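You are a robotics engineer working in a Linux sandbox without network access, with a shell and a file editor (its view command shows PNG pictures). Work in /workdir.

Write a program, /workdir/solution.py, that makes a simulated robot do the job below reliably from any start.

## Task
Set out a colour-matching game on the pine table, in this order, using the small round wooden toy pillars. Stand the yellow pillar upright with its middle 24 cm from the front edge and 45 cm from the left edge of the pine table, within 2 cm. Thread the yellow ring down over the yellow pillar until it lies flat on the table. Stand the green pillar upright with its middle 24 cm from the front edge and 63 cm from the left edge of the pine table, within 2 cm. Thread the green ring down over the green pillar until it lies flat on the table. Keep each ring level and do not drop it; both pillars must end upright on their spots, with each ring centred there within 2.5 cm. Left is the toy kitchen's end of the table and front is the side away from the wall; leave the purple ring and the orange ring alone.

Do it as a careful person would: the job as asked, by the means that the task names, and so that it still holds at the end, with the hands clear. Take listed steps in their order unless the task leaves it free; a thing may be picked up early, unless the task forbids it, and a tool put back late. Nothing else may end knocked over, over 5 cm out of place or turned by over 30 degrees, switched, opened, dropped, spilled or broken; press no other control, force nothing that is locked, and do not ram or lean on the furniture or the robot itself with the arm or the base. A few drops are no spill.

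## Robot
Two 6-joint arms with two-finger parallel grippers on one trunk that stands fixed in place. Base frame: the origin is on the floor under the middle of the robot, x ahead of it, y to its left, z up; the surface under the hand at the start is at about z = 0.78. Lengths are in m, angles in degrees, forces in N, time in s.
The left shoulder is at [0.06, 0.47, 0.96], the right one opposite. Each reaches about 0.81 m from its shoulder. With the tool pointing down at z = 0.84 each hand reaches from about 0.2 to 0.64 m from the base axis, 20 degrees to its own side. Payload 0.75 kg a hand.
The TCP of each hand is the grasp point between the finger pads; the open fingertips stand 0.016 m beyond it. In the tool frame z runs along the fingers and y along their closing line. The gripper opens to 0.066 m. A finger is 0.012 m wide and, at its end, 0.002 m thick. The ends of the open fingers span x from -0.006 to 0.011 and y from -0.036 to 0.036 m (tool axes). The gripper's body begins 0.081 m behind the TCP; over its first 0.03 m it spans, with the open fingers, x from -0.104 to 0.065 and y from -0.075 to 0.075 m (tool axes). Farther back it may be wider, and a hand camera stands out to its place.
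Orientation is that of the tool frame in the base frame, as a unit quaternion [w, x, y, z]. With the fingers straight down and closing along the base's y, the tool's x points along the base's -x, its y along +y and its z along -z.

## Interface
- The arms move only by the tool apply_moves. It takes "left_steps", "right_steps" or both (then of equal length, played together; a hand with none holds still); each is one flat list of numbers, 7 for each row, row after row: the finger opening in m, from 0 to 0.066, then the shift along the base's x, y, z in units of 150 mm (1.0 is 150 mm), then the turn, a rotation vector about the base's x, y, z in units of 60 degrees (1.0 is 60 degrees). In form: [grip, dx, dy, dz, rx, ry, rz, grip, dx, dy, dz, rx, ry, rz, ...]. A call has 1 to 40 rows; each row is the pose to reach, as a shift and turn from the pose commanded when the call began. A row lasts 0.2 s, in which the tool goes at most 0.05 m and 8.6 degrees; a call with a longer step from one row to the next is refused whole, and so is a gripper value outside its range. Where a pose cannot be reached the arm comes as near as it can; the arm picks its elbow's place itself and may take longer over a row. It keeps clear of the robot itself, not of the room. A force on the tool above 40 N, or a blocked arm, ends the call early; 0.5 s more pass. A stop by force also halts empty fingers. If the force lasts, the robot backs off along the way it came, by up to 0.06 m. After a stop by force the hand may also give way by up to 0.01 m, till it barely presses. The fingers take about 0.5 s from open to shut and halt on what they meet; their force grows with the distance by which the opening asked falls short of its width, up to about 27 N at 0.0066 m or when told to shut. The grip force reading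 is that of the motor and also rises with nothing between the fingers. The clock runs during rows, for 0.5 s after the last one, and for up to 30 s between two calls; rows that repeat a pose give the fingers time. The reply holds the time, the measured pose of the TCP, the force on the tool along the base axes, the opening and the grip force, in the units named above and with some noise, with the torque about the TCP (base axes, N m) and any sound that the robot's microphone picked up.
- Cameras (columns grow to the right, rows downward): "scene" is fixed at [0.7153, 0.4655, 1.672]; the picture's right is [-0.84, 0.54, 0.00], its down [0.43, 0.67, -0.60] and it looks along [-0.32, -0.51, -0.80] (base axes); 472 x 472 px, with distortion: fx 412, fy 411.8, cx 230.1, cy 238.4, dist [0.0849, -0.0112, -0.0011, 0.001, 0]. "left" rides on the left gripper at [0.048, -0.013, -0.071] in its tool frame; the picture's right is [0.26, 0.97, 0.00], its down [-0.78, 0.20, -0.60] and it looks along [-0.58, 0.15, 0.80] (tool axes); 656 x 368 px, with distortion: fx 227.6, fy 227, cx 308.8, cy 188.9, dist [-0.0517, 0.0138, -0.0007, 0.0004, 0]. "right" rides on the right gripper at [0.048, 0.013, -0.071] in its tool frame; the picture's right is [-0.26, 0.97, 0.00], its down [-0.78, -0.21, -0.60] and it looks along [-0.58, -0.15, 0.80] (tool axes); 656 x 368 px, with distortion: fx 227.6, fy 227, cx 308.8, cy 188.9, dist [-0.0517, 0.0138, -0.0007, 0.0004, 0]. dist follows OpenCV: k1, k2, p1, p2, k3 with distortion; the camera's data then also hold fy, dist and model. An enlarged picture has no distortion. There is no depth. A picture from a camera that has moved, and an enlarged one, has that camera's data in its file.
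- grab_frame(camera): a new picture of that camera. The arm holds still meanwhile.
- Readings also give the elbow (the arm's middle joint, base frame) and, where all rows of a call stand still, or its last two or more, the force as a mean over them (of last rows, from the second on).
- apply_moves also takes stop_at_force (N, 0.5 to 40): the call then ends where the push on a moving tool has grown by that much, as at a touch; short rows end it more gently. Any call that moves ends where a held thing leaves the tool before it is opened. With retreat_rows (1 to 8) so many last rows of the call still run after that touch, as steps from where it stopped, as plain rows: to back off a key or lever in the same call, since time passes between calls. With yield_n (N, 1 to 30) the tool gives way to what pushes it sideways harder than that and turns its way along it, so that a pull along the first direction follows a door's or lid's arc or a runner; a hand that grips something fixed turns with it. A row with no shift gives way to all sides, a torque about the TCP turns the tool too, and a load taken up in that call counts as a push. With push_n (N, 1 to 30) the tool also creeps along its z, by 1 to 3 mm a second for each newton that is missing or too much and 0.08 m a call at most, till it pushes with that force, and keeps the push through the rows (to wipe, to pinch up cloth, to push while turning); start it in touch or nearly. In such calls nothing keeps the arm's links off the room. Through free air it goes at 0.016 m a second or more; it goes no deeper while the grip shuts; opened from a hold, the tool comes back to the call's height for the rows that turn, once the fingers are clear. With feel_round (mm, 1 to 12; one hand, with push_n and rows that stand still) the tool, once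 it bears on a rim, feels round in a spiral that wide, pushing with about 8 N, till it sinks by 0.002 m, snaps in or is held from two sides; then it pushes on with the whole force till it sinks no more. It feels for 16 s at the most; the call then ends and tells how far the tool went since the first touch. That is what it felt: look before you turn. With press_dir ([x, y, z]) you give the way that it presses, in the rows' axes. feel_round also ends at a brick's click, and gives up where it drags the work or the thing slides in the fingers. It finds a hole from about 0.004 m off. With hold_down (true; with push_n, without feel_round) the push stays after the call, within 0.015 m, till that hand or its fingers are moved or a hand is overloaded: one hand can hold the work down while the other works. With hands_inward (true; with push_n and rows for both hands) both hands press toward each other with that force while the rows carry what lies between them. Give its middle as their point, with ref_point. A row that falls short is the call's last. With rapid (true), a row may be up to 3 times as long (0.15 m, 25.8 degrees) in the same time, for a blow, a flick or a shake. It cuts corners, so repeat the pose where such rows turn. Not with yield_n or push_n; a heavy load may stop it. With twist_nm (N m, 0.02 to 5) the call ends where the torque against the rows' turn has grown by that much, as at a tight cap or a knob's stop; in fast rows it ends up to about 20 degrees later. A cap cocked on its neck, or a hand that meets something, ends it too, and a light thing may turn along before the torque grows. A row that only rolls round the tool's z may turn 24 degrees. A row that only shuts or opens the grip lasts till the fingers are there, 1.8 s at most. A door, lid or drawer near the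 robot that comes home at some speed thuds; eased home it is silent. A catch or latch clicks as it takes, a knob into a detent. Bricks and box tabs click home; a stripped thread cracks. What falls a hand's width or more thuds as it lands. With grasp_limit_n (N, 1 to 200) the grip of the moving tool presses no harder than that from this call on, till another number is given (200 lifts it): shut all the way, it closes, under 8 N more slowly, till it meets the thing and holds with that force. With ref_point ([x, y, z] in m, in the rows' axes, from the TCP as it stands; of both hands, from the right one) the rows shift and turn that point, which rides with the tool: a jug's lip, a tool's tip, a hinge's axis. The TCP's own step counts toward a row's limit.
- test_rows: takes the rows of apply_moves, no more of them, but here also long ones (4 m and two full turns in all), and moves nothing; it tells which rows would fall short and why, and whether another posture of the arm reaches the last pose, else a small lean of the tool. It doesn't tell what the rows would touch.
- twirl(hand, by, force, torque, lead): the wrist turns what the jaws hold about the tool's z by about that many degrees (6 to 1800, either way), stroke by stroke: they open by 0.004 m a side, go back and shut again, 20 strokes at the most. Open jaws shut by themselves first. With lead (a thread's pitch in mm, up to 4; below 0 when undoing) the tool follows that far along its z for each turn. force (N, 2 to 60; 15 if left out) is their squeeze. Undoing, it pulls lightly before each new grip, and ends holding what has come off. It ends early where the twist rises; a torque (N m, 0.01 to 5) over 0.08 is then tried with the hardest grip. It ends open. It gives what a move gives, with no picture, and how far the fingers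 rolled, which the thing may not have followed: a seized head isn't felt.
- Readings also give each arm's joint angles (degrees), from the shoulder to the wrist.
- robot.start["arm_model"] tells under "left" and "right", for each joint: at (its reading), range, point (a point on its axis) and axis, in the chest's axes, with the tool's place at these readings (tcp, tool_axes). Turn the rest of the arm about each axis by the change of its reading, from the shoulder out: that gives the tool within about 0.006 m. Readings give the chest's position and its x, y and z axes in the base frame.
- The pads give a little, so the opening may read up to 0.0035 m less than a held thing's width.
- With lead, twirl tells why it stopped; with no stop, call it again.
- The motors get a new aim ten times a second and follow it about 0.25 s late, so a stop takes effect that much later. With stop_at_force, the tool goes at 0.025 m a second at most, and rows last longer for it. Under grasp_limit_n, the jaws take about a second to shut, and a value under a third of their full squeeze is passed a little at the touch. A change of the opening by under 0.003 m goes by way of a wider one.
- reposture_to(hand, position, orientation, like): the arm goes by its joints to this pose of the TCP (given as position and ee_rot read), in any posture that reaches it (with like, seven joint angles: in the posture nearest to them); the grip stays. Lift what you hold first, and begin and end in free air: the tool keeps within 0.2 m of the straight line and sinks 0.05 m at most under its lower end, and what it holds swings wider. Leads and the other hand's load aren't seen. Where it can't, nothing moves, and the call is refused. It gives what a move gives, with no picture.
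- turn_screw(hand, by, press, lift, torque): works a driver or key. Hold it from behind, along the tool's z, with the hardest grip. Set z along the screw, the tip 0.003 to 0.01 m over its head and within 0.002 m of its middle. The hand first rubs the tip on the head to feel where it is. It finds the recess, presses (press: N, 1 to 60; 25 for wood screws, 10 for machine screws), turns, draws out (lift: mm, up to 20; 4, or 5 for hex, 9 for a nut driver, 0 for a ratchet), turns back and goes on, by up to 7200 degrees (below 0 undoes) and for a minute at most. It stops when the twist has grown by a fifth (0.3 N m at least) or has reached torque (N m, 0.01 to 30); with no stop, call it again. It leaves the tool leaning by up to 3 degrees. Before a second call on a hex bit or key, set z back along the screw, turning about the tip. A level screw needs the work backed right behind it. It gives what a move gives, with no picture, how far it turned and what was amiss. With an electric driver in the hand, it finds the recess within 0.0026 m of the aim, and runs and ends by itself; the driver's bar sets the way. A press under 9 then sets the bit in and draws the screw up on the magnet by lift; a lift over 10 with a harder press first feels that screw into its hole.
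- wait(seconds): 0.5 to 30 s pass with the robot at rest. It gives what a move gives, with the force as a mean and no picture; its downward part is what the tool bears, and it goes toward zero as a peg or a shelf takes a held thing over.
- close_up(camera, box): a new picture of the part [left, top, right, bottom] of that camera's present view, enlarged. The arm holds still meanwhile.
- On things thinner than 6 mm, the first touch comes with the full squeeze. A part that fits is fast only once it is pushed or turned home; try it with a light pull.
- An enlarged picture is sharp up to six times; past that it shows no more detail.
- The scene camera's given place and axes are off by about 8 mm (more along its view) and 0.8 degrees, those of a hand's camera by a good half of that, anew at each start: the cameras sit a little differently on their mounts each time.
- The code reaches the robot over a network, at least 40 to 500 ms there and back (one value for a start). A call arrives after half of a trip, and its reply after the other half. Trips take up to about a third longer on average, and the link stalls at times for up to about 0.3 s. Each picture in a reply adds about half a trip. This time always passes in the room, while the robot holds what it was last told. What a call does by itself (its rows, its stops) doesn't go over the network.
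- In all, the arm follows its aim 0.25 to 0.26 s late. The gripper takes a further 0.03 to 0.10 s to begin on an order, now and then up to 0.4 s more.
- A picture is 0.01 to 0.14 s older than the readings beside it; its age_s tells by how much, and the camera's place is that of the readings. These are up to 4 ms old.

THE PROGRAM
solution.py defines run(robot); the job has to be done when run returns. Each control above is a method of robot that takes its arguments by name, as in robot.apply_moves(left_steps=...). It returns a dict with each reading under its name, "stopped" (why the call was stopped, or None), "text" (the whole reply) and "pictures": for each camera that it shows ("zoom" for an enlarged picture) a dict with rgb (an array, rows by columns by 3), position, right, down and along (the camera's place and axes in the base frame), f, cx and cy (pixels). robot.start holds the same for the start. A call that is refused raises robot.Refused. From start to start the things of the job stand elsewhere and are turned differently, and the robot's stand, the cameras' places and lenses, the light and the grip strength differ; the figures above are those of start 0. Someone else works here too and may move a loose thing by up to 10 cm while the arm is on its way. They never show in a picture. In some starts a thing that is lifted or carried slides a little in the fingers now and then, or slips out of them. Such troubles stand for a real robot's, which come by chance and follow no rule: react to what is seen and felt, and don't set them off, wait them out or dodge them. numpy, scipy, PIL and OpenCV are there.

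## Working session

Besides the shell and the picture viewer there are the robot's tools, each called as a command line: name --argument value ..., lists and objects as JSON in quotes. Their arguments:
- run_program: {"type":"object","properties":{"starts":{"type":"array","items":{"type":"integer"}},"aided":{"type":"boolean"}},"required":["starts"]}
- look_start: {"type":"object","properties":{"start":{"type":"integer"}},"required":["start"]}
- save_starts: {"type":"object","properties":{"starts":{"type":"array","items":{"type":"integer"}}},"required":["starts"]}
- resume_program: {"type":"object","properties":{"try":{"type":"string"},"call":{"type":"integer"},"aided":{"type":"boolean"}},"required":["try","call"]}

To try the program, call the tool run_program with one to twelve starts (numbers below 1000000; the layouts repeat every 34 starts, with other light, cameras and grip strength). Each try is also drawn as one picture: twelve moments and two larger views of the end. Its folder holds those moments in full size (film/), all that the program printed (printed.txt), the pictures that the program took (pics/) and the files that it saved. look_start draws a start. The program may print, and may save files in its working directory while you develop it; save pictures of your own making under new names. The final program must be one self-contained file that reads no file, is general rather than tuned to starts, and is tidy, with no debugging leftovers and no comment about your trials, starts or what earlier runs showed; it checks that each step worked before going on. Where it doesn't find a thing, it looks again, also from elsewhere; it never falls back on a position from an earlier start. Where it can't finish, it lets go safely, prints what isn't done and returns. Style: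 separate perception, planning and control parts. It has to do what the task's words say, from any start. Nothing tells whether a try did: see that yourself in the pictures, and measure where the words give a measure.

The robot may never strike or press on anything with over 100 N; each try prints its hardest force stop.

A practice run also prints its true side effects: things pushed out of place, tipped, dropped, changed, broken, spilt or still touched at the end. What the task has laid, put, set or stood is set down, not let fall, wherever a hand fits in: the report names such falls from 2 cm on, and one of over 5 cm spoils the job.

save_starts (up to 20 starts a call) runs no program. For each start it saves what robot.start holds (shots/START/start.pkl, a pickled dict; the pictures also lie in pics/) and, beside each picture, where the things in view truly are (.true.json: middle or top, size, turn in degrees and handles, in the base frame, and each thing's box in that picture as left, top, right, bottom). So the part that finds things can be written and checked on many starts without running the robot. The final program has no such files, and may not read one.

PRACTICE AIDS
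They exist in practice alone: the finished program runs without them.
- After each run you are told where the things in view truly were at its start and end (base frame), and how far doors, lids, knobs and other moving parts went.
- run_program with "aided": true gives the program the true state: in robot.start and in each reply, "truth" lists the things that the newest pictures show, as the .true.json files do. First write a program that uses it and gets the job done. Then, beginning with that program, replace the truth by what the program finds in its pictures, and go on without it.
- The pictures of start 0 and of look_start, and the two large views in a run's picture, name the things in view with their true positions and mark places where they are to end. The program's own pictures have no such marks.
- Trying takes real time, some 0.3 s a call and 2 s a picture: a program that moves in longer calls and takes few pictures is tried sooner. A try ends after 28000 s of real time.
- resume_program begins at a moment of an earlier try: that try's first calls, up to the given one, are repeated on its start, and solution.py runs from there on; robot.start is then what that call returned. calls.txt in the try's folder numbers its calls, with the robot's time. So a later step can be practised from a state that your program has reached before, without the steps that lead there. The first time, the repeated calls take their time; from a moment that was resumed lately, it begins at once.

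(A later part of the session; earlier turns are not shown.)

```bash
cd /workdir && cat src/p2_estimation.py src/p3_planning.py
```

```text
# ---------------------------------------------------------------------------------------------
# Estimation
# ---------------------------------------------------------------------------------------------

class Chain:
    """The kinematics of one arm."""

    JOINTS = [0, 1, 3, 4, 5, 6]

    def __init__(self, start, side):
        model = start["arm_model"][side]
        chest, axes = np.array(start["chest position"]), nearest_rotation(start["chest axes"])
        self.home, self.limits, points, directions = (
            np.array(model[key], float)[self.JOINTS] for key in ("at", "range", "point", "axis"))
        self.points, self.axes = chest + points @ axes.T, unit(directions) @ axes.T
        self.tool = Pose(chest + axes @ model["tcp"], axes @ nearest_rotation(model["tool_axes"]))
        self.shoulder = self.points[1]

    def _chain(self, q):
        R, shift, axes, points = np.eye(3), np.zeros(3), [], []
        for axis, point, joint in zip(self.axes, self.points,
                                      turn(self.axes * np.radians(q - self.home)[:, None])):
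            axes.append(R @ axis)
            points.append(R @ point + shift)
            shift, R = shift + R @ (point - joint @ point), R @ joint
        return Pose(R @ self.tool.p + shift, R @ self.tool.R), np.array(axes), np.array(points)

    def tcp(self, q):
        return self._chain(q)[0]

    def torques(self, q, force):
        """The joint torques that a force at the fingertips amounts to."""
        pose, axes, points = self._chain(q)
        return np.cross(axes, pose.p + pose.R @ TIP - points) @ force

    def solve(self, goal, q):
        """The joint angles near q that put the TCP at the goal, or None."""
        for _ in range(40):
            pose, axes, points = self._chain(q)
            error = np.r_[goal.p - pose.p, rotvec_of(goal.R @ pose.R.T)]
            if np.abs(error).max() < 1e-5:
                return q
            jacobian = np.c_[np.cross(axes, pose.p - points), axes]
            step = np.degrees(np.linalg.solve(jacobian @ jacobian.T + 1e-5 * np.eye(6), jacobian @ error))
            q = np.clip(q + step * min(1, 20 / np.abs(step).max()), *self.limits.T)
        return None


class World:
    """A Kalman filter over all that the readings do not tell.

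    Each joint has a fixed offset and a slack that changes as the arm moves. The table is known by
    its front left corner and its yaw, and each toy by the place of its middle.
    """

    OFFSET = np.array([1.0, 0.8, 1.0, 2.2, 1.8, 2.3])
    SLACK = np.array([0.15, 0.15, 0.25, 0.5, 0.5, 0.5])
    SLACK_TRAVEL = 60.0
    TABLE = slice(24, 27)

    def __init__(self, chains, toys):
        self.chains = chains
        self.offset = {side: slice(12 * i, 12 * i + 6) for i, side in enumerate(chains)}
        self.slack = {side: slice(12 * i + 6, 12 * i + 12) for i, side in enumerate(chains)}
        self.slot = {toy: slice(27 + 2 * i, 29 + 2 * i) for i, toy in enumerate(toys)}
        self.x = np.r_[np.zeros(24), 0.22, 0.57, 0.0, np.zeros(2 * len(toys))]
        self.P = np.diag(np.r_[self.OFFSET, self.SLACK, self.OFFSET, self.SLACK, 0.1, 0.1, 2.0,
                               np.full(2 * len(toys), 0.1)] ** 2)
        self.axis = {}  # of each toy whose place is known
        self.edge_votes = {"front": 0, "left": 0}  # pictures that agree on each edge

    def joint_errors(self, side, x=None):
        x = self.x if x is None else x
        return x[self.offset[side]] + x[self.slack[side]]

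    def tcp(self, side, q, x=None):
        return self.chains[side].tcp(q + self.joint_errors(side, x))

    def place(self, toy):
        axis = self.axis[toy]
        height = toy.half if abs(axis[2]) > 0.7 else toy.radius
        return Place(np.r_[self.x[self.slot[toy]], TABLE_Z + height], axis)

    def table(self, x=None):
        """The table's front left corner and the outward directions of its front and left edge."""
        front, left, yaw = (self.x if x is None else x)[self.TABLE]
        return np.array([front, left, TABLE_Z]), {"front": heading(yaw + 180), "left": heading(yaw + 90)}

    def spot(self, colour):
        corner, outward = self.table()
        return corner - FROM_FRONT * outward["front"] - FROM_LEFT[colour] * outward["left"]

    def arm_moved(self, side, travel):
        kept, s = np.exp(-travel / self.SLACK_TRAVEL), self.slack[side]
        self.x[s] *= kept
        self.P[s] *= kept
        self.P[:, s] *= kept
        self.P[s, s] += np.diag(self.SLACK ** 2) * (1 - kept ** 2)

    def put(self, toy, place, spread=0.1):
        """Take the toy to be at this place, whatever was known of it before."""
        s = self.slot[toy]
        self.x[s], self.axis[toy] = place.centre[:2], place.axis
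        self.P[s] = self.P[:, s] = 0
        self.P[s, s] = np.eye(2) * spread ** 2

    def forget(self, toy):
        self.axis.pop(toy, None)

    def _update(self, residual, covariance, gate):
        """An iterated filter step that drives the residual to zero; False if it is too unlikely."""
        x = self.x
        for _ in range(2):
            r = residual(x)
            H = np.stack([residual(x + d) - r for d in 1e-5 * np.eye(len(x))], 1) / 1e-5
            surprise = H @ (x - self.x) - r
            weight = np.linalg.inv(H @ self.P @ H.T + covariance)
            gain = self.P @ H.T @ weight
            x = self.x + gain @ surprise
        if surprise @ weight @ surprise > gate:
            return False
        self.x, self.P = x, self.P - gain @ H @ self.P
        self.P = (self.P + self.P.T) / 2
        return True

    def see_toy(self, camera, toy, sighting):
        """Take in a toy that rests on the table; False if it does not seem to.

        camera gives the pose of the camera for a state of the filter.
        """
        eye = camera(self.x)
        centre, axis = (sighting.centre - eye.p) @ eye.R, sighting.axis @ eye.R
        upright = abs(sighting.axis[2]) > 0.7
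        rows, height = ([0, 1, 2, 3, 4], toy.half) if upright else ([0, 1, 2, 5], toy.radius)
        covariance, s = sighting.covariance[np.ix_(rows, rows)], self.slot[toy]

        def residual(x):
            pose = camera(x)
            return np.r_[pose.p + pose.R @ centre - np.r_[x[s], TABLE_Z + height], pose.R @ axis][rows]

        self.P[s, s] += np.eye(2) * 0.0002 ** 2
        if toy not in self.axis or not self._update(residual, covariance, 20):
            before = self.x.copy(), self.P.copy(), dict(self.axis)
            self.put(toy, sighting)
            if not self._update(residual, covariance, 30):
                self.x, self.P, self.axis = before
                return False
        self.axis[toy] = UP if upright else unit(flat(camera(self.x).R @ axis))
        return True

    def see_edge(self, camera, name, points):
        eye = camera(self.x)
        rays = (points - eye.p) @ eye.R

        def residual(x):
            pose, (corner, outward) = camera(x), self.table(x)
            d = rays @ pose.R.T
            return (pose.p + d * (TABLE_Z - pose.p[2]) / d[:, 2:] - corner) @ outward[name]

        covariance = np.diag(0.005 * norm(rays)) ** 2 + 0.0015 ** 2
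        if self._update(residual, covariance, 11):
            self.edge_votes[name] += 1
        elif self.edge_votes[name] == 1:
            i = self.TABLE.start + list(self.edge_votes).index(name)
            self.P[i, i] += 0.1 ** 2
            self.edge_votes[name] = int(self._update(residual, covariance, 11))


# ---------------------------------------------------------------------------------------------
# Planning
# ---------------------------------------------------------------------------------------------

# A way to hold a toy: the hand's pose about the toy's middle, the opening to come in with, the least
# and the most opening that a good hold can have, and the way to go toward the toy before shutting.
Grip = namedtuple("Grip", "pose opening widths nudge", defaults=[0.0])
# Upright cylinders to keep clear of: middles on the table, radii, and heights of their tops.
Obstacles = namedtuple("Obstacles", "middles radii tops")
Option = namedtuple("Option", "cost side pose grip")

TRAVEL_HEIGHT = 0.09
YAWS = np.arange(0, 360, 15)


def leaning(lean, back=heading(0)):
    """Tool axes with a level closing line, leaning toward the camera's side, which faces back."""
    sin, cos = np.sin(np.radians(lean)), np.cos(np.radians(lean))
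    x, z = cos * back - sin * UP, -sin * back - cos * UP
    return np.array([x, np.cross(z, x), z]).T


def waist_grip(pillar, lean):
    """Round the middle of a pillar."""
    width = 2 * pillar.radius
    return Grip(Pose(np.zeros(3), leaning(lean)), width + 0.024, (width - 0.008, width + 0.003))


def chord_grip(ring, lean):
    """Across a ring's outside, short of its middle, so that the hole stays free."""
    clear, touching = np.sqrt(np.array([ring.radius + 0.004, 0.965 * ring.radius]) ** 2 - (OPEN / 2) ** 2)
    height = 0.006 if ring.radius < 0.04 else 0.011
    tips = np.array([clear + Fingers.TIP_HALF, 0, height - ring.half])
    return Grip(Pose(tips, leaning(lean)), OPEN, (0.040, 0.067), clear - touching)


def wall_grip(ring, lean):
    """Across a ring's wall, with one finger in the hole."""
    wall = ring.radius - BORE
    middle = np.array([0, BORE + wall / 2, 0.0])
    return Grip(Pose(middle, leaning(lean)), wall + 0.016, (wall - 0.007, wall + 0.006))


def shifted(pose, shift):
    return Pose(pose.p + shift, pose.R)


def backed_off(pose, height=TRAVEL_HEIGHT):
    """The pose drawn back along the fingers until their tips are at this height."""
    return shifted(pose, pose.R[:, 2] * min(0, (TABLE_Z + height - pose.p[2]) / pose.R[2, 2]))


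def between(a, b, share):
    return Pose(a.p + (b.p - a.p) * share, turn(rotvec_of(b.R @ a.R.T) * share) @ a.R)


def clearance(points, obstacles):
    """The least distance from any of the points to any of the obstacles."""
    beside = norm(points[:, None, :2] - obstacles.middles[:, :2]) - obstacles.radii
    return np.maximum(beside, points[:, 2:] - obstacles.tops).min(initial=1.0)


def footprint(toy, centre):
    """Points round the underside of a toy."""
    return centre - UP * toy.half + toy.radius * np.array([heading(a) for a in range(0, 360, 15)])


class Planner:
    """Chooses grips, carrying heights and free spots from what the world holds."""

    def __init__(self, world):
        self.world = world
        x, y = np.meshgrid(np.arange(0.15, 0.66, 0.008), np.arange(-0.5, 0.66, 0.008))
        self.cells = np.c_[x.ravel(), y.ravel(), np.full(x.size, TABLE_Z)]
        self.bare, self.covered = np.zeros((2, x.size), bool)

    def map_clutter(self, view, is_clear):
        """Note where a view shows bare pine, and where it shows something other than the toys."""
        pixels = view.project(self.cells)
        colours = view.colours(pixels)
        seen = view.shows(pixels) & is_clear(self.cells) & ~is_robot(colours)
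        for toy in self.world.axis:
            place = self.world.place(toy)
            near = seen & (norm(self.cells - place.centre) < 0.14)
            seen[near] = ~toy.hides(place, self.cells[near], view.pose.p, 0.015)
        self.bare |= seen & (woodiness(colours) > 0.36)
        self.covered |= seen

    def on_table(self, points, margin):
        corner, outward = self.world.table()
        return np.all([(points - corner) @ out < -margin for out in outward.values()], 0)

    def clutter(self, near, span):
        cells = self.cells[self.covered & ~self.bare & self.on_table(self.cells, 0.03)
                           & (norm(self.cells - near) < span)]
        return Obstacles(cells, np.full(len(cells), 0.005), np.full(len(cells), TABLE_Z + 0.04))

    def toys(self, *excepted):
        rows = []
        for toy in self.world.axis.keys() - set(excepted):
            centre, axis = self.world.place(toy)
            radius = toy.radius if axis[2] > 0.7 else np.hypot(toy.radius, toy.half)
            rows.append([*centre, radius, 2 * centre[2] - TABLE_Z])
        rows = np.reshape(rows, (-1, 5))
        return Obstacles(rows[:, :3], rows[:, 3], rows[:, 4])

    def strain(self, side, pose):
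        """How awkward a pose is for an arm: 0 when easy, infinite when too near a limit."""
        chain = self.world.chains[side]
        wrist = pose.p - 0.216 * pose.R[:, 2] - chain.shoulder
        if norm(wrist) > 0.6:
            return np.inf
        swing = (bearing(pose.R[:, 0]) - bearing(-wrist) + 180) % 360 - 180
        sense = chain.axes[0, 2]
        q = chain.solve(shifted(pose, -pose.R @ TIP),
                        np.array([sense * bearing(wrist), 20, 70, 0, 90, -sense * swing]))
        if q is None:
            return np.inf
        spare = min((q - chain.limits[:, 0]).min(), (chain.limits[:, 1] - q).min(),
                    q[2] - 18, q[4] - 18, 100 - abs(q[3]), 150 - abs(q[5]))
        return np.inf if spare < 3 else max(0, 1 - spare / 25) ** 2

    def best_yaw(self, side, grip, centre, excepted, yaws=YAWS, raised=TRAVEL_HEIGHT):
        """The best way to turn a grip about the upright through the centre, or None."""
        toys, clutter = self.toys(*excepted), self.clutter(centre, 0.15)
        hand, ranked = Fingers(grip.opening).hull(), []
        to_shoulder = flat(self.world.chains[side].shoulder - centre)
        for yaw in yaws:
            R = turn(UP * np.radians(yaw))
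            pose = Pose(centre + R @ grip.pose.p, R @ grip.pose.R)
            points = pose.p + hand @ pose.R.T
            room = clearance(points, toys)
            if room > 0.005 and points[:, 2].min() > TABLE_Z + 0.001:
                cost = (angle(flat(pose.R[:, 0]), to_shoulder) / 70) ** 2 + 4 * max(0, 1 - room / 0.025) ** 2
                ranked.append((cost + 3 * (clearance(points, clutter) < 0.008), pose))
        best = None
        for cost, pose in sorted(ranked, key=lambda entry: entry[0]):
            if best and cost >= best.cost:
                break
            cost += 2 * max(self.strain(side, pose), self.strain(side, backed_off(pose, raised)))
            if cost < (best.cost if best else np.inf):
                best = Option(cost, side, pose, grip)
        return best

    def pick(self, toy, grips, target, excepted=(), raised=TRAVEL_HEIGHT):
        """The best way for one hand to take a toy that it can also set down at the target."""
        centre, axis = self.world.place(toy)
        options = []
        for side in self.world.chains:
            for rank, grip in enumerate(grips):
                end, yaws = grip, YAWS
                if axis[2] < 0.7:
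                    end, yaws = self.stood_up(grip), bearing(axis) + np.array([0, 180])
                take = self.best_yaw(side, grip, centre, (toy,), yaws)
                leave = take and self.best_yaw(side, end, target + UP * toy.half, (toy, *excepted),
                                               raised=raised)
                if leave:
                    options.append(take._replace(cost=take.cost + leave.cost + 0.4 * rank))
        return min(options, key=lambda option: option.cost, default=None)

    @staticmethod
    def stood_up(grip):
        """The grip on a lying pillar once the hand has swung the pillar upright."""
        swing = turn(np.array([0, np.pi / 2, 0]) * np.sign(grip.pose.R[0, 2]))
        return grip._replace(pose=Pose(swing @ grip.pose.p, swing @ grip.pose.R))

    def carrying_height(self, toy, start, end, opening, offset):
        """The least lift at which the toy and the hand pass everything between two poses."""
        toys, clutter = self.toys(toy), self.clutter((start.p + end.p) / 2, 0.35)
        hand = Fingers(opening).hull()
        poses = [between(start, end, share) for share in np.linspace(0, 1, 14)]
        load = np.concatenate([footprint(toy, pose.p + pose.R @ offset) for pose in poses])
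        points = np.concatenate([load] + [pose.p + hand @ pose.R.T for pose in poses])
        for lift in (0.012, 0.036, 0.046):
            if clearance(points + UP * lift, toys) > 0.008 and clearance(load + UP * lift, clutter) > 0.003:
                return lift
        return 0.072

    def free_spots(self, toy, near, avoid=()):
        """Spots with room for the toy, the nearest first, away from the given (point, distance)s."""
        spots = self.cells[::3]
        spots = spots[self.on_table(spots, toy.radius + 0.015) & (norm(spots - near) < 0.25)]
        for point, distance in avoid:
            spots = spots[norm(flat(spots - point)) > distance]
        toys, clutter = self.toys(toy), self.clutter(near, 0.35)
        for spot in spots[np.argsort(norm(spots - near))]:
            if min(clearance(spot[None], toys) - 0.015, clearance(spot[None], clutter)) > toy.radius + 0.015:
                yield spot

    def two_handed(self, ring, pillar, start):
        """The best pair of facing chord grips to take a ring from the start down over a pillar."""
        end = flat(self.world.place(pillar).centre) + UP * start[2]
        choices = []
        for side in self.world.chains:
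            options = []
            for yaw in np.arange(-45, 46, 15) + 90 * np.sign(self.world.chains[side].shoulder[1]):
                for lean in (30, 38):
                    grip = chord_grip(ring, lean)
                    take = self.best_yaw(side, grip, start, (ring,), [yaw])
                    leave = take and self.best_yaw(side, grip, end, (ring,), [yaw])
                    if leave:
                        options.append(take._replace(cost=take.cost + leave.cost + (lean - 30) / 20))
            choices.append(options)
        pairs = [(a.cost + b.cost + (angle(flat(a.pose.R[:, 0]), -flat(b.pose.R[:, 0])) / 20) ** 2, a, b)
                 for a in choices[0] for b in choices[1]]
        return min(pairs, key=lambda pair: pair[0], default=None)
```

```bash
cd /workdir && cat src/p4_control.py src/p5_job.py
```

```text
# ---------------------------------------------------------------------------------------------
# Control
# ---------------------------------------------------------------------------------------------

class Arm:
    """One arm with its hand and camera.

    Friction lets each joint trail its aim by a dead band. Moves aim that much beyond the goal,
    and the middle and the width of each band are learned from where the joints come to rest.
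    """

    STIFFNESS = np.array([250.0, 400.0, 400.0, 50.0, 80.0, 50.0])  # N m per radian

    def __init__(self, robot, side, world):
        self.robot, self.side, self.world = robot, side, world
        self.chain = world.chains[side]
        self.band = np.array([0.12, 1.15, 0.5, 0.12, 0.2, 0.08])
        self.sag = np.array([0.0, 0.7, 0.4, 0.0, 0.0, 0.0])
        self.opening = OPEN
        self.press = np.zeros(3)  # the force that the fingertips are to exert
        self.q = None
        self.read(robot.start)
        self.command = self.chain.tcp(self.q)
        picture = robot.start["pictures"][side]
        axes = nearest_rotation([picture["right"], picture["down"], picture["along"]])
        self.mount = Pose((picture["position"] - self.command.p) @ self.command.R, self.command.R.T @ axes)
        self.lens = View(picture, self.mount)

    def read(self, reply):
        w, x, y, z = reply[f"{self.side}_ee_rot"]
        tcp = Pose(np.array(reply[f"{self.side}_position"]), Rotation.from_quat([x, y, z, w]).as_matrix())
        rough = np.array(reply[f"{self.side}_joint angles"], float)[Chain.JOINTS]
        fine = self.chain.solve(tcp, rough)
        before, self.q = self.q, rough if fine is None else fine
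        self.width = reply[f"{self.side}_width"]
        if before is not None:
            self.world.arm_moved(self.side, np.abs(self.q - before).max())

    def anchor(self):
        """Command the present pose outright, so that the pose that rows start from is known."""
        self.command = self.chain.tcp(self.q)
        orientation = np.roll(Rotation.from_matrix(self.command.R).as_quat(), 1)
        self.read(self.robot.reposture_to(hand=self.side, position=self.command.p.tolist(),
                                          orientation=orientation.tolist(), like=np.insert(self.q, 2, 0).tolist()))

    @property
    def pose(self):
        tcp = self.world.tcp(self.side, self.q)
        return shifted(tcp, tcp.R @ TIP)

    def camera(self, x=None):
        tcp = self.world.tcp(self.side, self.q, x)
        return Pose(tcp.p + tcp.R @ self.mount.p, tcp.R @ self.mount.R)

    def view(self, points=None, margin=0.0):
        """A new picture; of just these points and the margin round them, if any are given."""
        if points is None:
            return View(self.robot.grab_frame(camera=self.side)["pictures"][self.side], self.camera())
        self.lens.pose = self.camera()
        pixels, size = self.lens.project(points), np.array(self.lens.rgb.shape[1::-1])
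        pad = margin / self.lens.pixel_size(points.mean(0))
        low, high = np.maximum(pixels.min(0) - pad, 0), np.minimum(pixels.max(0) + pad, size)
        if (high - low).min() < 20:
            return self.view()
        spare = np.maximum(size[1] / 2 - (high - low), 0) / 2
        box = np.r_[np.maximum(low - spare, 0), np.minimum(high + spare, size)]
        reply = self.robot.close_up(camera=self.side, box=[int(v) for v in box])
        return View(reply["pictures"]["zoom"], self.camera())

    def is_clear(self, points):
        """Which points the camera sees past the front of the fingertips."""
        rays = (points - self.camera().p) @ self.pose.R
        return self.mount.p[0] + rays[..., 0] / np.maximum(rays[..., 2], 1e-6) * (
            TIP[2] - self.mount.p[2]) > 0.008

    def calibrate(self):
        """Find where the camera sits on the hand; False if the fingertips could not be made out."""
        view = self.view(self.pose.p + Fingers(self.width).edges()[0][[0, 11, 36, 47]] @ self.pose.R.T, 0.024)
        view.pose = self.mount
        mount = fit_camera_mount(view, self.width)
        self.mount = mount or self.mount
        return mount is not None

    def give(self, q):
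        """How far the joints rest from their aims under the arm's weight and its pressing."""
        return self.sag - np.degrees(self.chain.torques(q, self.press) / self.STIFFNESS)

    def joints_for(self, pose, near):
        errors = self.world.joint_errors(self.side)
        q = self.chain.solve(shifted(pose, -pose.R @ TIP), near + errors)
        if q is None:
            raise Setback(f"the {self.side} arm cannot reach")
        return q - errors

    def aims(self, path):
        """The joint aims that take the hand through the poses, and each joint's last direction.

        The aims dwell at the end and then go slack, to the middle of the dead bands.
        """
        q, at, directions, aims = self.q, self.q, np.zeros(6), []
        for pose in path:
            q = self.joints_for(pose, q)
            moves = np.abs(q - at) > 0.04
            directions, at = np.where(moves, np.sign(q - at), directions), np.where(moves, q, at)
            aims.append(at + directions * self.band - self.give(at))
        return aims + [aims[-1]] * 2 + [at - self.give(at)], directions

    def rows(self, aims):
        """The rows that send the joints to these aims, and the pose that they leave commanded."""
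        poses = [self.chain.tcp(aim) for aim in aims]
        rows = [np.r_[self.opening, (pose.p - self.command.p) / 0.15,
                      np.degrees(rotvec_of(pose.R @ self.command.R.T)) / 60] for pose in poses]
        return [float(v) for v in np.ravel(rows)], poses[-1]

    def learn(self, before, goal, directions):
        miss = self.q - self.joints_for(goal, self.q)
        told = (directions != 0) & (((self.q - before) * directions > 0.08) | (miss * directions < 0))
        miss = np.clip(miss, -1, 1) * told
        self.sag += 0.7 * miss
        self.band = np.maximum(0.05, self.band - 0.15 * miss * directions)


class Rig:
    """Plays moves on one arm or on both together."""

    def __init__(self, robot, world):
        self.robot = robot
        self.arms = {side: Arm(robot, side, world) for side in world.chains}

    def _play(self, aims, **options):
        rows = {arm: arm.rows(aims[arm]) for arm in aims}
        try:
            reply = self.robot.apply_moves(**{f"{arm.side}_steps": rows[arm][0] for arm in rows}, **options)
        except self.robot.Refused as refusal:
            raise Setback(f"a move was refused ({refusal})") from refusal
        for arm in self.arms.values():
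            arm.read(reply)
        for arm in aims:
            arm.command = arm.chain.tcp(arm.q) if reply["stopped"] else rows[arm][1]
        if reply["stopped"]:
            raise Setback(f"a move was stopped ({reply['stopped']})")

    def move(self, routes, step=0.03, learn=True):
        """Take each arm through its list of poses; the lists are equally long."""
        paths = {arm: [arm.pose] for arm in routes}
        for goals in zip(*routes.values()):
            legs = [(path[-1], goal) for path, goal in zip(paths.values(), goals)]
            count = max(int(max(norm(b.p - a.p) / step, norm(rotvec_of(b.R @ a.R.T)) / 0.09)) + 1
                        for a, b in legs)
            for path, (a, b) in zip(paths.values(), legs):
                path += [between(a, b, (i + 1) / count) for i in range(count)]
        aims, directions, before = {}, {}, {arm: arm.q for arm in routes}
        for arm, path in paths.items():
            aims[arm], directions[arm] = arm.aims(path[1:])
        for first in range(0, len(aims[arm]), 40):
            self._play({arm: aims[arm][first:first + 40] for arm in aims})
        # How far pressing hands get toward each other is up to the thing between them.
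        closer = np.mean([(arm.pose.p - path[-1].p) @ unit(arm.press) for arm, path in paths.items()])
        for arm, path in paths.items() if learn else ():
            arm.learn(before[arm], shifted(path[-1], closer * unit(arm.press)), directions[arm])

    def settle(self, goals, tolerance=0.0012, step=0.015, tries=3):
        """Move to the poses and correct until the hands are within the tolerance."""
        for _ in range(tries):
            self.move({arm: [goal] for arm, goal in goals.items()}, step)
            if all(norm(arm.pose.p - goal.p) < tolerance for arm, goal in goals.items()):
                break

    def travel(self, goals):
        """Move empty hands to the poses, above everything on the table."""
        self.move({arm: [backed_off(arm.pose), backed_off(goal), goal] for arm, goal in goals.items()}, 0.035)

    def squeeze(self, force):
        """Let both hands press toward each other with this force from now on."""
        left, right = self.arms.values()
        left.press = force * unit(flat(right.pose.p - left.pose.p))
        right.press = -left.press
        self.move({arm: [arm.pose] for arm in (left, right)}, learn=False)

    def fingers(self, openings, **options):
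        """Open or shut hands while the arms hold still."""
        for arm, opening in openings.items():
            arm.opening = opening
        reply = self.robot.apply_moves(
            **{f"{arm.side}_steps": [arm.opening] + [0.0] * 6 for arm in openings}, **options)
        for arm in self.arms.values():
            arm.read(reply)


# ---------------------------------------------------------------------------------------------
# The job
# ---------------------------------------------------------------------------------------------

class Job:
    # Where the left and the right camera look from: (x, left y, right y, the hand's lean).
    LOOKOUTS = [(0.245, 0.42, -0.15, -8), (0.27, 0.36, -0.11, 2), (0.31, 0.30, -0.15, 12),
                (0.24, 0.47, -0.28, -3), (0.245, 0.30, -0.10, -8), (0.33, 0.46, -0.25, 6)]

    def __init__(self, robot):
        self.pillars = {colour: Toy(colour, "pillar", 0.0149, 0.06) for colour in FROM_LEFT}
        self.rings = {"yellow": Toy("yellow", "ring", 0.0348, 0.026),
                      "green": Toy("green", "ring", 0.0487, 0.026)}
        self.toys = [*self.rings.values(), *self.pillars.values()]
        self.world = World({side: Chain(robot.start, side) for side in ("left", "right")}, self.toys)
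        self.planner = Planner(self.world)
        self.rig = Rig(robot, self.world)
        self.arms = self.rig.arms
        self.uncalibrated = list(self.arms.values())
        self.load, self.holders, self.hold = None, [], None

    # Looking

    def covers(self, toy, place, eye):
        """The fingers and the other toys that hide part of a toy at this place."""
        others = [(other, self.world.place(other)) for other in self.world.axis if other is not toy]
        others += [(Fingers(arm.width), arm.pose) for arm in self.arms.values()]
        if self.load not in (None, toy):
            others.append((self.load, self.load_place()))
        outline = toy.outline(place.centre[None], place.axis, eye)[0][0]
        return [(other, at) for other, at in others if other.hides(at, outline, eye, 0.002).any()]

    def recognise(self, arm, view, toy, span):
        """Look in a view for a toy on the table, first where it was; True if it is found."""
        view.pose, found = arm.camera(), None
        middle = flat(view.pose.p) + heading(0) * 0.1 + UP * (TABLE_Z + toy.half)
        if toy in self.world.axis:
            place = self.world.place(toy)
            found = find_toy(view, toy, [place], NEAR, self.covers(toy, place, view.pose.p))
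            middle[:2] = place.centre[:2]
        else:
            span *= 3
        if not found and span:
            found = find_toy(view, toy, [Place(middle, UP)], span)
            if found and not self.is_plausible(toy, found):
                return False
        return bool(found) and self.world.see_toy(arm.camera, toy, found)

    def is_plausible(self, toy, found):
        """Whether a toy found in a new place is clearly seen, and is not a part of another."""
        for other in self.world.axis.keys() - {toy}:
            distance = norm(flat(self.world.place(other).centre - found.centre))
            if other.colour == toy.colour and 0.006 < distance < other.radius + toy.radius - 0.006:
                return False
        return found.centre[0] < 0.66

    def look(self, arm):
        """Take a whole picture; return it, and the toys that were found in it."""
        view = arm.view()
        return view, [toy for toy in self.toys if toy is not self.load and self.recognise(arm, view, toy, 0.12)]

    def close_view(self, arm, *places):
        points = [toy.outline(at.centre[None], at.axis, arm.camera().p)[0][0] for toy, at in places]
        return arm.view(np.concatenate(points), 0.012)

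    def inspect(self, arm, toy):
        """Measure a toy on the table closely."""
        if not self.recognise(arm, self.close_view(arm, (toy, self.world.place(toy))), toy, 0):
            if toy not in self.look(arm)[1]:
                self.world.forget(toy)
                raise Setback(f"the {toy.name} is not where it was")

    def survey(self):
        """Look over the table from above until the edges and all the toys are known."""
        for index, (x, left, right, lean) in enumerate(self.LOOKOUTS):
            goals = {}
            for arm, y, back in zip(self.arms.values(), (left, right), (165, 195)):
                R = leaning(lean, heading(back))
                goals[arm] = Pose(np.array([x, y, TABLE_Z + 0.39]) + R @ (TIP - arm.mount.p), R)
            self.rig.travel(goals)
            self.uncalibrated = [arm for arm in self.uncalibrated if not arm.calibrate()]
            views = {arm: self.look(arm)[0] for arm in goals if arm not in self.uncalibrated}
            for arm, view in views.items():
                for name, wanted in (("front", lean < 0), ("left", arm.side == "left")):
                    view.pose, (corner, outward) = arm.camera(), self.world.table()
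                    origin = flat(view.pose.p) + UP * TABLE_Z + outward[name] * 0.08 * (name == "left")
                    points = find_table_edge(view, origin, outward[name], arm.is_clear) if wanted else None
                    if points is not None:
                        self.world.see_edge(arm.camera, name, points)
                view.pose = arm.camera()
                self.planner.map_clutter(view, arm.is_clear)
            if (index >= 2 and not self.uncalibrated and min(self.world.edge_votes.values()) >= 2
                    and len(self.world.axis) == len(self.toys)):
                return

    # Handling

    def rest_pose(self, arm):
        return Pose(np.array([0.30, 0.85 * arm.chain.shoulder[1], TABLE_Z + 0.22]), leaning(0, heading(180)))

    def take(self, toy, plan):
        """Grip a toy. plan gives one option for each hand that is to hold it."""
        planned = None
        for _ in range(8):
            if planned is None or norm(self.world.place(toy).centre - planned) > 0.012:
                options = {self.arms[option.side]: option for option in plan()}
                planned = self.world.place(toy).centre
                heights = [TRAVEL_HEIGHT, 2 * (planned[2] - TABLE_Z) + 0.015, 0.0]
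                for arm, option in options.items():
                    arm.opening = option.grip.opening
                self.rig.travel({arm: backed_off(options[arm].pose) if arm in options else self.rest_pose(arm)
                                 for arm in self.arms.values()})
                if not any([toy in self.look(arm)[1] for arm in options]):
                    self.inspect(next(iter(options)), toy)
                continue
            shift = self.world.place(toy).centre - planned
            goals = {arm: shifted(option.pose, shift) for arm, option in options.items()}
            if max(norm(arm.pose.p - goal.p) for arm, goal in goals.items()) < 0.0018:
                break
            heights = heights[1:] or heights
            self.rig.settle({arm: backed_off(goal, heights[0]) for arm, goal in goals.items()},
                            0.002 if heights[0] else 0.0012)
            for arm in options:
                self.inspect(arm, toy)
        else:
            raise Setback(f"could not line up with the {toy.name}")
        place, self.holders = self.world.place(toy), list(options)
        if option.grip.nudge:
            self.rig.move({arm: [shifted(goal, -unit(flat(goal.R[:, 0])) * option.grip.nudge)]
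                           for arm, goal in goals.items()}, 0.004, learn=False)
        if len(options) == 2:
            for force in (5, 9):
                self.rig.squeeze(force)
        else:
            for force in (6, 200):
                self.rig.fingers({arm: 0.0}, grasp_limit_n=force)
        for arm, option in options.items():
            if not option.grip.widths[0] < arm.width < option.grip.widths[1]:
                raise Setback(f"the fingers missed the {toy.name}")
        self.world.forget(toy)
        self.load, self.grips = toy, {arm: option.grip for arm, option in options.items()}
        self.note_load(place._replace(axis=place.axis * -np.sign(place.axis @ arm.pose.R[:, 2])))

    def grip_frame(self):
        """The pose of the hand that holds the load, or of the middle between two such hands."""
        if len(self.holders) == 1:
            return self.holders[0].pose
        a, b = (arm.pose for arm in self.holders)
        across, closing = unit(a.p - b.p), unit(a.R[:, 1] - b.R[:, 1])
        return Pose((a.p + b.p) / 2, nearest_rotation([across, closing, np.cross(across, closing)]))

    def note_load(self, place):
        frame = self.grip_frame()
        self.hold = Place((place.centre - frame.p) @ frame.R, place.axis @ frame.R)

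    def load_place(self):
        frame = self.grip_frame()
        return Place(frame.p + frame.R @ self.hold.centre, frame.R @ self.hold.axis)

    def check_load(self, target=None):
        """Measure how the held toy sits in the hands, and with it the toy that it is going to."""
        toy, seen, target_seen = self.load, [], False
        for arm in self.holders:
            if arm.width < self.grips[arm].widths[0]:
                raise Setback(f"the {toy.name} has slipped out")
            place = self.load_place()
            view = self.close_view(arm, (toy, place), *([(target, self.world.place(target))] if target else []))
            found = find_toy(view, toy, [place], 0.009, self.covers(toy, place, view.pose.p), loose=True)
            if found:
                seen.append((arm, (found.centre - view.pose.p) @ view.pose.R, found.axis @ view.pose.R))
                self.note_load(found)
            target_seen |= bool(target) and self.recognise(arm, view, target, 0)
        if not seen:
            raise Setback(f"the {toy.name} is not seen in the hand")
        centre, axis = np.mean([(arm.camera().p + arm.camera().R @ centre, arm.camera().R @ axis)
                                for arm, centre, axis in seen], 0)
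        self.note_load(Place(centre, unit(axis)))
        return target_seen

    def poses_for(self, centre, level=True):
        """The hands' poses that put the held toy's middle here."""
        now = self.load_place()
        R = aligning(now.axis, UP) if level else np.eye(3)
        swing = R
        if len(self.holders) == 2:  # the ring pivots on the fingertips, so the hands need only roll
            across = self.grip_frame().R[:, 0]
            swing = turn(across * (rotvec_of(R) @ across))
        return {arm: Pose(centre + R @ (arm.pose.p - now.centre), swing @ arm.pose.R) for arm in self.holders}

    def shift_load(self, spot, lift, step=0.01, level=True):
        """Bring the held toy over a spot, with its underside so far above the table."""
        goals = self.poses_for(flat(spot) + UP * (TABLE_Z + self.load.half + lift), level)
        self.rig.move({arm: [goal] for arm, goal in goals.items()}, step)

    def carry(self, spot, excepted=(), raised=TRAVEL_HEIGHT, short=0.0):
        """Lift the toy that one hand holds and take it to just short of a spot, clear of the table."""
        toy, (arm,) = self.load, self.holders
        self.shift_load(self.load_place().centre, 0.012, level=False)
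        self.check_load()
        level = self.poses_for(flat(self.load_place().centre) + UP * (TABLE_Z + toy.half))[arm]
        grip = self.grips[arm]._replace(pose=self.poses_for(np.zeros(3))[arm])
        option = self.planner.best_yaw(arm.side, grip, spot + UP * toy.half, excepted, raised=raised)
        if option is None:
            raise Setback(f"there is no room to set the {toy.name} down")
        end = shifted(option.pose, unit(flat(level.p - option.pose.p)) * short)
        lift = UP * self.planner.carrying_height(toy, level, end, arm.width, self.hold.centre)
        self.rig.move({arm: [shifted(level, lift), shifted(end, lift)]}, 0.02)

    def release(self, spread=0.002):
        """Let go of the toy where it stands, and draw the hands back."""
        self.world.put(self.load, self.load_place()._replace(axis=UP), spread)
        if len(self.holders) == 2:
            self.rig.squeeze(0)
        else:
            self.rig.fingers({arm: self.grips[arm].opening for arm in self.holders})
        arms, self.load, self.holders = self.holders, None, []
        for share in (0.4, 1.0):
            self.rig.move({arm: [between(arm.pose, backed_off(arm.pose), share)] for arm in arms}, 0.02)
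        return arms

    def set_down(self, spot):
        toy = self.load
        self.shift_load(spot, 0.006)
        self.check_load()
        self.shift_load(spot, 0.002, 0.004)
        for _ in range(3):
            if self.load_place().centre[2] > TABLE_Z + toy.half + 0.0003:
                self.shift_load(self.load_place().centre, -0.001, 0.002)
        self.inspect(self.release()[0], toy)

    def grips_for(self, toy):
        if toy.is_ring:
            return [wall_grip(toy, lean) for lean in (5, 15)]
        if self.world.axis[toy][2] < 0.7:
            return [waist_grip(toy, lean) for lean in (45, -35)]
        return [waist_grip(toy, lean) for lean in (15, 25, 5, 35)]

    def move_toy(self, toy, spot):
        def plan():
            option = self.planner.pick(toy, self.grips_for(toy), spot())
            if option is None:
                raise Setback(f"no hand can move the {toy.name}")
            return [option]

        self.take(toy, plan)
        self.carry(spot())
        self.set_down(spot())

    def lower_onto(self, pillar):
        """Thread the held ring down over a pillar and let go of it on the table."""
        ring, top = self.load, 2 * pillar.half
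        self.shift_load(self.load_place().centre, top + 0.010)
        self.check_load()
        gap = 0.009
        for _ in range(24):
            self.shift_load(self.world.place(pillar).centre, top + gap, 0.012 if gap > 0.008 else 0.003)
            self.check_load(pillar)
            now = self.load_place()
            underside = now.centre - now.axis * ring.half - self.world.place(pillar).centre - UP * pillar.half
            miss = norm(flat(underside))
            if gap < 0:
                if underside[2] < -0.003 and miss < 0.002:
                    break
                gap = 0.009
            elif gap > 0.004:
                gap -= 0.003
            else:
                gap = -0.006 if miss < 0.0007 else 0.006 if miss > 0.0015 else gap
        else:
            raise Setback(f"the {ring.name} would not go over its pillar")
        spot = self.world.place(pillar).centre
        for lift in (0.044, 0.030, 0.016, 0.005):
            self.shift_load(spot, lift, 0.004)
        self.check_load()
        for _ in range(3):
            if self.load_place().centre[2] > TABLE_Z + ring.half + 0.0003:
                self.shift_load(spot, -0.001, 0.002)
        for arm in self.release():
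            self.look(arm)

    def thread(self, colour):
        ring, pillar = self.rings[colour], self.pillars[colour]
        spot = flat(self.world.place(pillar).centre) + UP * TABLE_Z
        if ring.radius < 0.04:
            def plan():
                option = self.planner.pick(ring, [chord_grip(ring, lean) for lean in (7, 12)], spot, raised=0.1)
                if option is None:
                    raise Setback(f"no hand can move the {ring.name}")
                return [option]

            self.take(ring, plan)
            self.carry(spot, raised=0.1, short=ring.radius + pillar.radius + 0.02)
        else:
            stage = spot + heading(180) * (ring.radius + pillar.radius + 0.02)
            self.move_toy(ring, lambda: stage)
            self.take(ring, lambda: self.planner.two_handed(ring, pillar, self.world.place(ring).centre)[1:])
            self.shift_load(self.load_place().centre, 0.008, 0.004)
            self.check_load()
        self.lower_onto(pillar)

    def run(self):
        for arm in self.arms.values():
            arm.anchor()
        self.survey()
        for colour in FROM_LEFT:
            self.move_toy(self.pillars[colour], lambda: self.world.spot(colour))
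            self.thread(colour)
        self.rig.travel({arm: self.rest_pose(arm) for arm in self.arms.values()})


def run(robot):
    Job(robot).run()
```

```bash
cd /workdir && cat dbg.py main.py e2.py tr.sh k6.py ov.py; ls runs | tail -20
```

```text
"""Development wrapper: loads the parts, logs calls and estimates."""
import pickle,time,types,traceback,numpy as np,cv2
np.set_printoptions(suppress=True,linewidth=200,precision=1)
PARTS=('p0_head','p1_perception','p2_estimation','p3_planning','p4_control','p5_job')
def load():
    src=''.join(open(f'/workdir/src/{f}.py').read() for f in PARTS); open('/tmp/core_src.py','w').write(src)
    m=types.ModuleType('core'); exec(compile(src,'/tmp/core_src.py','exec'),m.__dict__); return m
class Tap:
    def __init__(s,r): s.r=r; s.start=r.start; s.Refused=r.Refused; s.log=[('start',{},r.start)]; s.truth=r.start.get('truth'); s.t=0; s.last=r.start; s.snaps={}
    def __getattr__(s,n):
        def f(**k):
            rep=getattr(s.r,n)(**k); s.log.append((n,k,rep))
            if rep.get('truth') and rep.get('pictures'): s.truth=rep['truth']
            if rep.get('time_s'): s.t=rep['time_s']; s.last=rep
            return rep
        return f
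def instrument(C,tap,out):
    def say(*a): print(f'[{len(tap.log)-1} t{tap.t:.0f}]',*a,file=out,flush=True)
    def true(toy,c):
        T=[t for t in tap.truth or [] if t['name']==('stacking ring' if toy.is_ring else 'toy pillar') and abs(t['size'][0]-2*toy.radius)<2e-3]
        if not T: return ''
        t=min(T,key=lambda t:np.linalg.norm(t['centre']-c)); return f"err {((c-t['centre'])*1000).round(0)} true tilt {t['tilt']}"
    def wrap(cls,name,after=None,before=None):
        f=getattr(cls,name)
        def g(*a,**k):
            if before: before(*a,**k)
            r=f(*a,**k)
            if after: after(r,*a,**k)
            return r
        setattr(cls,name,g)
    fits=[]
    def found(r,view,toy,guesses,span,covers=(),loose=False):
        fits.append((len(tap.log)-1,view.pose,toy.name,guesses,span,[(getattr(o,'name',None) or o.width,tuple(p)) for o,p in covers],loose,r and tuple(r)))
        if r: say(f'   see {toy.name} {r.centre*1000} ax {np.degrees(r.axis[:2])} hue {r.hue:.2f} sh {r.sharp:.2f} sup',"%d/%d/%d"%C.DBG.get(tuple(r.centre),(0,0,0)) if hasattr(C,'DBG') else '',f'sd {np.sqrt(np.diag(r.covariance))[:3]*1000} d {(r.centre-guesses[0].centre)*1000 if span<.05 else "wide"}',true(toy,r.centre),)
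        elif span<.05 and (loose or view.focal[0]>260): say('   MISS',toy.name)
    wrap(C,'find_toy',found)
    wrap(C.World,'see_toy',lambda r,*a:r or say('   REJECTED'))
    wrap(C.World,'put',lambda r,w,toy,pl,*a:say('   put',toy.name))
    def edge(r,w,cam,name,pts):
        T=[t for _,_,rep in tap.log for t in rep.get('truth') or [] if t['name']=='pine table']
        say('   edge',name,pts[:,:2].ravel()*1000,w.edge_votes,'spot',w.spot('yellow')[:2]*1000,T[0]['top'][:2]+np.array([.01,.365]) if 0 and T else '')
    wrap(C.World,'see_edge',edge)
    wrap(C.Arm,'calibrate',lambda r,a:say('mount',a.side,r,a.mount.p*1000))
    def moved(r,rig,routes,step=0.03,**k):
        say('move',' | '.join(f"{a.side[0]} {g[-1].p*1000} e {(a.pose.p-g[-1].p)*1000} r {np.degrees(np.linalg.norm(C.rotvec_of(a.pose.R@g[-1].R.T))):.1f} w {a.width*1000:.1f} F {np.array(tap.last[a.side+'_contact_force']).round().astype(int)}" for a,g in routes.items()))
    wrap(C.Rig,'move',moved)
    wrap(C.Rig,'fingers',lambda r,rig,o,**k:say('fingers',[(a.side,a.width,tap.last[a.side+'_grasp_force']) for a in o]))
    def load(r,job,target=None):
        p=job.load_place(); s=f'LOAD {job.load.name} {p.centre*1000} ax {np.degrees(p.axis[:2])}'
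        if target is not None and target in job.world.axis: s+=f' miss {(p.centre-p.axis*job.load.half-job.world.place(target).centre-C.UP*target.half)*1000} seen {r}'
        say(s)
    wrap(C.Job,'check_load',load)
    for n in ('survey','take','carry','set_down','lower_onto','release','recover','finish'):
        if hasattr(C.Job,n): wrap(C.Job,n,before=lambda job,*a,n=n,**k:say('==',n,*[x.name for x in a if hasattr(x,'name')]))
    def snap(job,*a,**k):
        w=job.world
        tap.snaps[len(tap.log)-1]=pickle.dumps(dict(x=w.x,P=w.P,axis={t.name:a for t,a in w.axis.items()},votes=w.edge_votes,maps=(job.planner.bare,job.planner.covered),
            arms={s:dict(mount=tuple(a.mount),band=a.band,sag=a.sag,command=tuple(a.command),opening=a.opening) for s,a in job.arms.items()},start=tap.start))
    for n in ('take','thread'): wrap(C.Job,n,before=snap)
    f=C.Setback.__init__
    def init(s,*a): f(s,*a); say('SETBACK',*a)
    C.Setback.__init__=init
    return fits,say
def main(robot,body=None):
    C=load(); tap=Tap(robot); out=open('trace.txt','w'); fits,say=instrument(C,tap,out); t=time.process_time()
    try: (body or (lambda C,r,say:C.run(r)))(C,tap,say)
    except Exception: traceback.print_exc(file=out); print(traceback.format_exc()[-130:])
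    finally:
        print(f'calls {len(tap.log)} time {tap.t} cpu {time.process_time()-t:.0f}')
        pickle.dump((tap.log,[(a,tuple(b),c,[tuple(g) for g in d],*e) for a,b,c,d,*e in fits]),open('log.pkl','wb')); out.close(); pickle.dump(tap.snaps,open('snaps.pkl','wb'))
def restore(C,tap,run,call):
    import glob
    d=pickle.loads(pickle.load(open(glob.glob(f'/workdir/runs/{run}*/snaps.pkl')[0],'rb'))[call]); now=tap.start; tap.start=d['start']; tap.log[0]=('start',{},tap.start)
    job=C.Job(tap); w=job.world; job.uncalibrated=[]
    for s,a in job.arms.items():
        a.read(now); v=d['arms'][s]; a.mount=C.Pose(*v['mount']); a.command=C.Pose(*v['command']); a.band=v['band']; a.sag=v['sag']; a.opening=v['opening']
    w.x,w.P,w.edge_votes=d['x'],d['P'],d['votes']; w.axis={t:d['axis'][t.name] for t in job.toys if t.name in d['axis']}; job.planner.bare,job.planner.covered=d['maps']
    return job
import sys; sys.path.insert(0,'/workdir')
import dbg
def run(robot): dbg.main(robot)
import sys; sys.path.insert(0,'/workdir')
import dbg, numpy as np
def body(C,tap,say):
    job=dbg.restore(C,tap,'020',115); ring,pillar=job.rings['green'],job.pillars['green']
    job.take(ring,lambda:job.planner.two_handed(ring,pillar,job.world.place(ring).centre)[1:])
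    spot=job.load_place().centre; L,R=job.arms.values()
    def show(tag):
        print(tag,'spread %.1f'%(C.norm(L.pose.p-R.pose.p)*1000),'ring',(job.load_place().centre-spot)*1000,np.degrees(job.load_place().axis[:2]),*[f"{a.side[0]} sag {a.sag} F {np.array(tap.last[a.side+'_contact_force']).round()}" for a in (L,R)])
    show('start')
    for force in (10,16,5):
        job.rig.squeeze(force)
        print('defl',*[np.degrees(a.chain.torques(a.q,a.press)/a.STIFFNESS).round(2).tolist() for a in (L,R)])
        for i,(lift,dx) in enumerate(((.005,0),(.014,.005),(.004,-.005),(.014,.005),(.004,0))):
            job.shift_load(spot+[dx,dx,0],lift,0.004); job.check_load()
            if i in (0,3,4): show(f'{force}')
    job.shift_load(spot,0,0.004); job.release()
def run(robot): dbg.main(robot,body)
# tr.sh RUN FROM TO [grep -v pattern]
grep '^\[' $(ls -d runs/$1* | head -1)/trace.txt | awk -v a=$2 -v b=$3 '{n=substr($1,2)+0; if(n>=a&&n<=b)print}' | sed 's/ true tilt/ tt/; s/sup [0-9/]* //; s/sd \[[^]]*\] //; s/ t[0-9]*\]/]/; s/  */ /g; s/\[ /[/g; s/yellow /y/; s/green /g/' | grep -v "${4:-zzzz}" | cut -c1-190
from k2 import *
import re
def grav(ch,q):
    p,ax,pt=ch._chain(q)
    masses=[(pt[2],2),(pt[4],3),(p.p,6),(p.p+p.R[:,0]*.05,6)]
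    G=[np.array([np.cross(ax[j],m-pt[j])@[0,0,-1.]*(j<n) for j in range(6)]) for m,n in masses]; G[3]=G[3]-G[2]
    return np.array(G).T
def collect(runs):
    out={}
    for run in runs:
        tr=open(glob.glob(f'runs/{run}*/trace.txt')[0]).read(); bad=set()
        ev=[(int(a),b) for a,b in re.findall(r'\[(\d+) t\d+\] == (.*)',tr)]+[(9999,'')]
        for (a,b),(c,d) in zip(ev,ev[1:]):
            if b.startswith(('lower','set_down')) or b=='take green ring' and not d.startswith('carry'): bad|=set(range(a+1,c+1))
        for side in ('left','right'):
            ch,S=series(run,side); rows=[]
            for i,q,A,q2,F,T in S:
                if len(A)<4 or i in bad: continue
                d=np.sign(A[-2]-A[-1])*(np.abs(A[-2]-A[-1])>0.015)
                rows.append((i,q,q2,A[-2],A[-1],d,grav(ch,q2)))
            out[run,side]=rows
    return out
if __name__=='__main__':
    data=collect(sys.argv[1:]); keys=[k for k in data if len(data[k])>8]
    for j in range(6):
        R=[(ki,d[j],G[j],(q2-q)[j],push[j]-q2[j],q2[j]) for ki,k in enumerate(keys) for i,q,q2,push,rest,d,G in data[k] if d[j] and (q2-q)[j]*d[j]>.2]
        k,d,g,dq,Y,qq=map(np.array,zip(*R)); one=np.eye(len(keys))[k]; gs=np.abs(g@[.5,1,.6,0])
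        for name,M in (('d',np.c_[d,d*0+1]),('g',np.c_[d,d*gs,g@[.5,1,.6,0],d*0+1]),('g4',np.c_[d,d*gs,g,d*0+1]),('perrun',np.c_[d[:,None]*one,one,d*gs,g@[.5,1,.6,0]]),('dq',np.c_[d,d*gs,g@[.5,1,.6,0],d*0+1,d*np.tanh(abs(dq)/2)])):
            w=np.linalg.solve(M.T@M+1e-4*np.eye(M.shape[1]),M.T@Y); print(j,len(Y),name,'sd %.3f'%(Y-M@w).std(),w)
"""overlay fits on logged pictures: ov.py run cols scale call..."""
import sys,pickle,numpy as np,cv2,dbg,glob
from montage import montage
C=dbg.load()
TOYS={t.name:t for t in [C.Toy('yellow','ring',.0348,.026),C.Toy('green','ring',.0487,.026),C.Toy('yellow','pillar',.0149,.06),C.Toy('green','pillar',.0149,.06)]}
def mk(covers): return [(TOYS[o],C.Place(*p)) if isinstance(o,str) else (C.Fingers(o),C.Pose(*p)) for o,p in covers]
def get(run): return pickle.load(open((glob.glob(f'/workdir/runs/{run}/log.pkl')+glob.glob(f'/workdir/runs/{run}*/log.pkl'))[0],'rb'))
def over(log,fits,i,mark=True):
    pic=list(log[i][2]['pictures'].values())[0]; im=pic['rgb'].copy()
    for n,pose,name,guesses,span,covers,loose,r in fits:
        if n!=i or not mark: continue
        v=C.View(pic,C.Pose(*pose)); 
        if r is None and span>.05: continue
        pl=C.Place(*(r[:2] if r else guesses[0])); P=TOYS[name].edges(pl,v.pose.p)[0]
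        for o,p in mk(covers): P=P[~o.hides(p,P,v.pose.p,0.0015)]
        for q in v.project(P): cv2.circle(im,tuple(int(round(x)) for x in q),1,(255,0,255) if r else (0,0,255),-1)
    cv2.putText(im,str(i),(3,14),0,0.5,(255,255,255),1); return im
if __name__=='__main__':
    log,fits=get(sys.argv[1]); montage([over(log,fits,int(i.rstrip('r')),i[-1]!='r') for i in sys.argv[4:]],'view/m.png',int(sys.argv[2]),float(sys.argv[3]))
011_start18
011_start21
011_start25
011_start32
011_start4
011_start9
012_start0
013_start0
014_start0
015_start0
016_start0
017_start0
018_start0
019_start0
020_start0
021_start0
022_start0
023_start0
023_start4
023_start9
```

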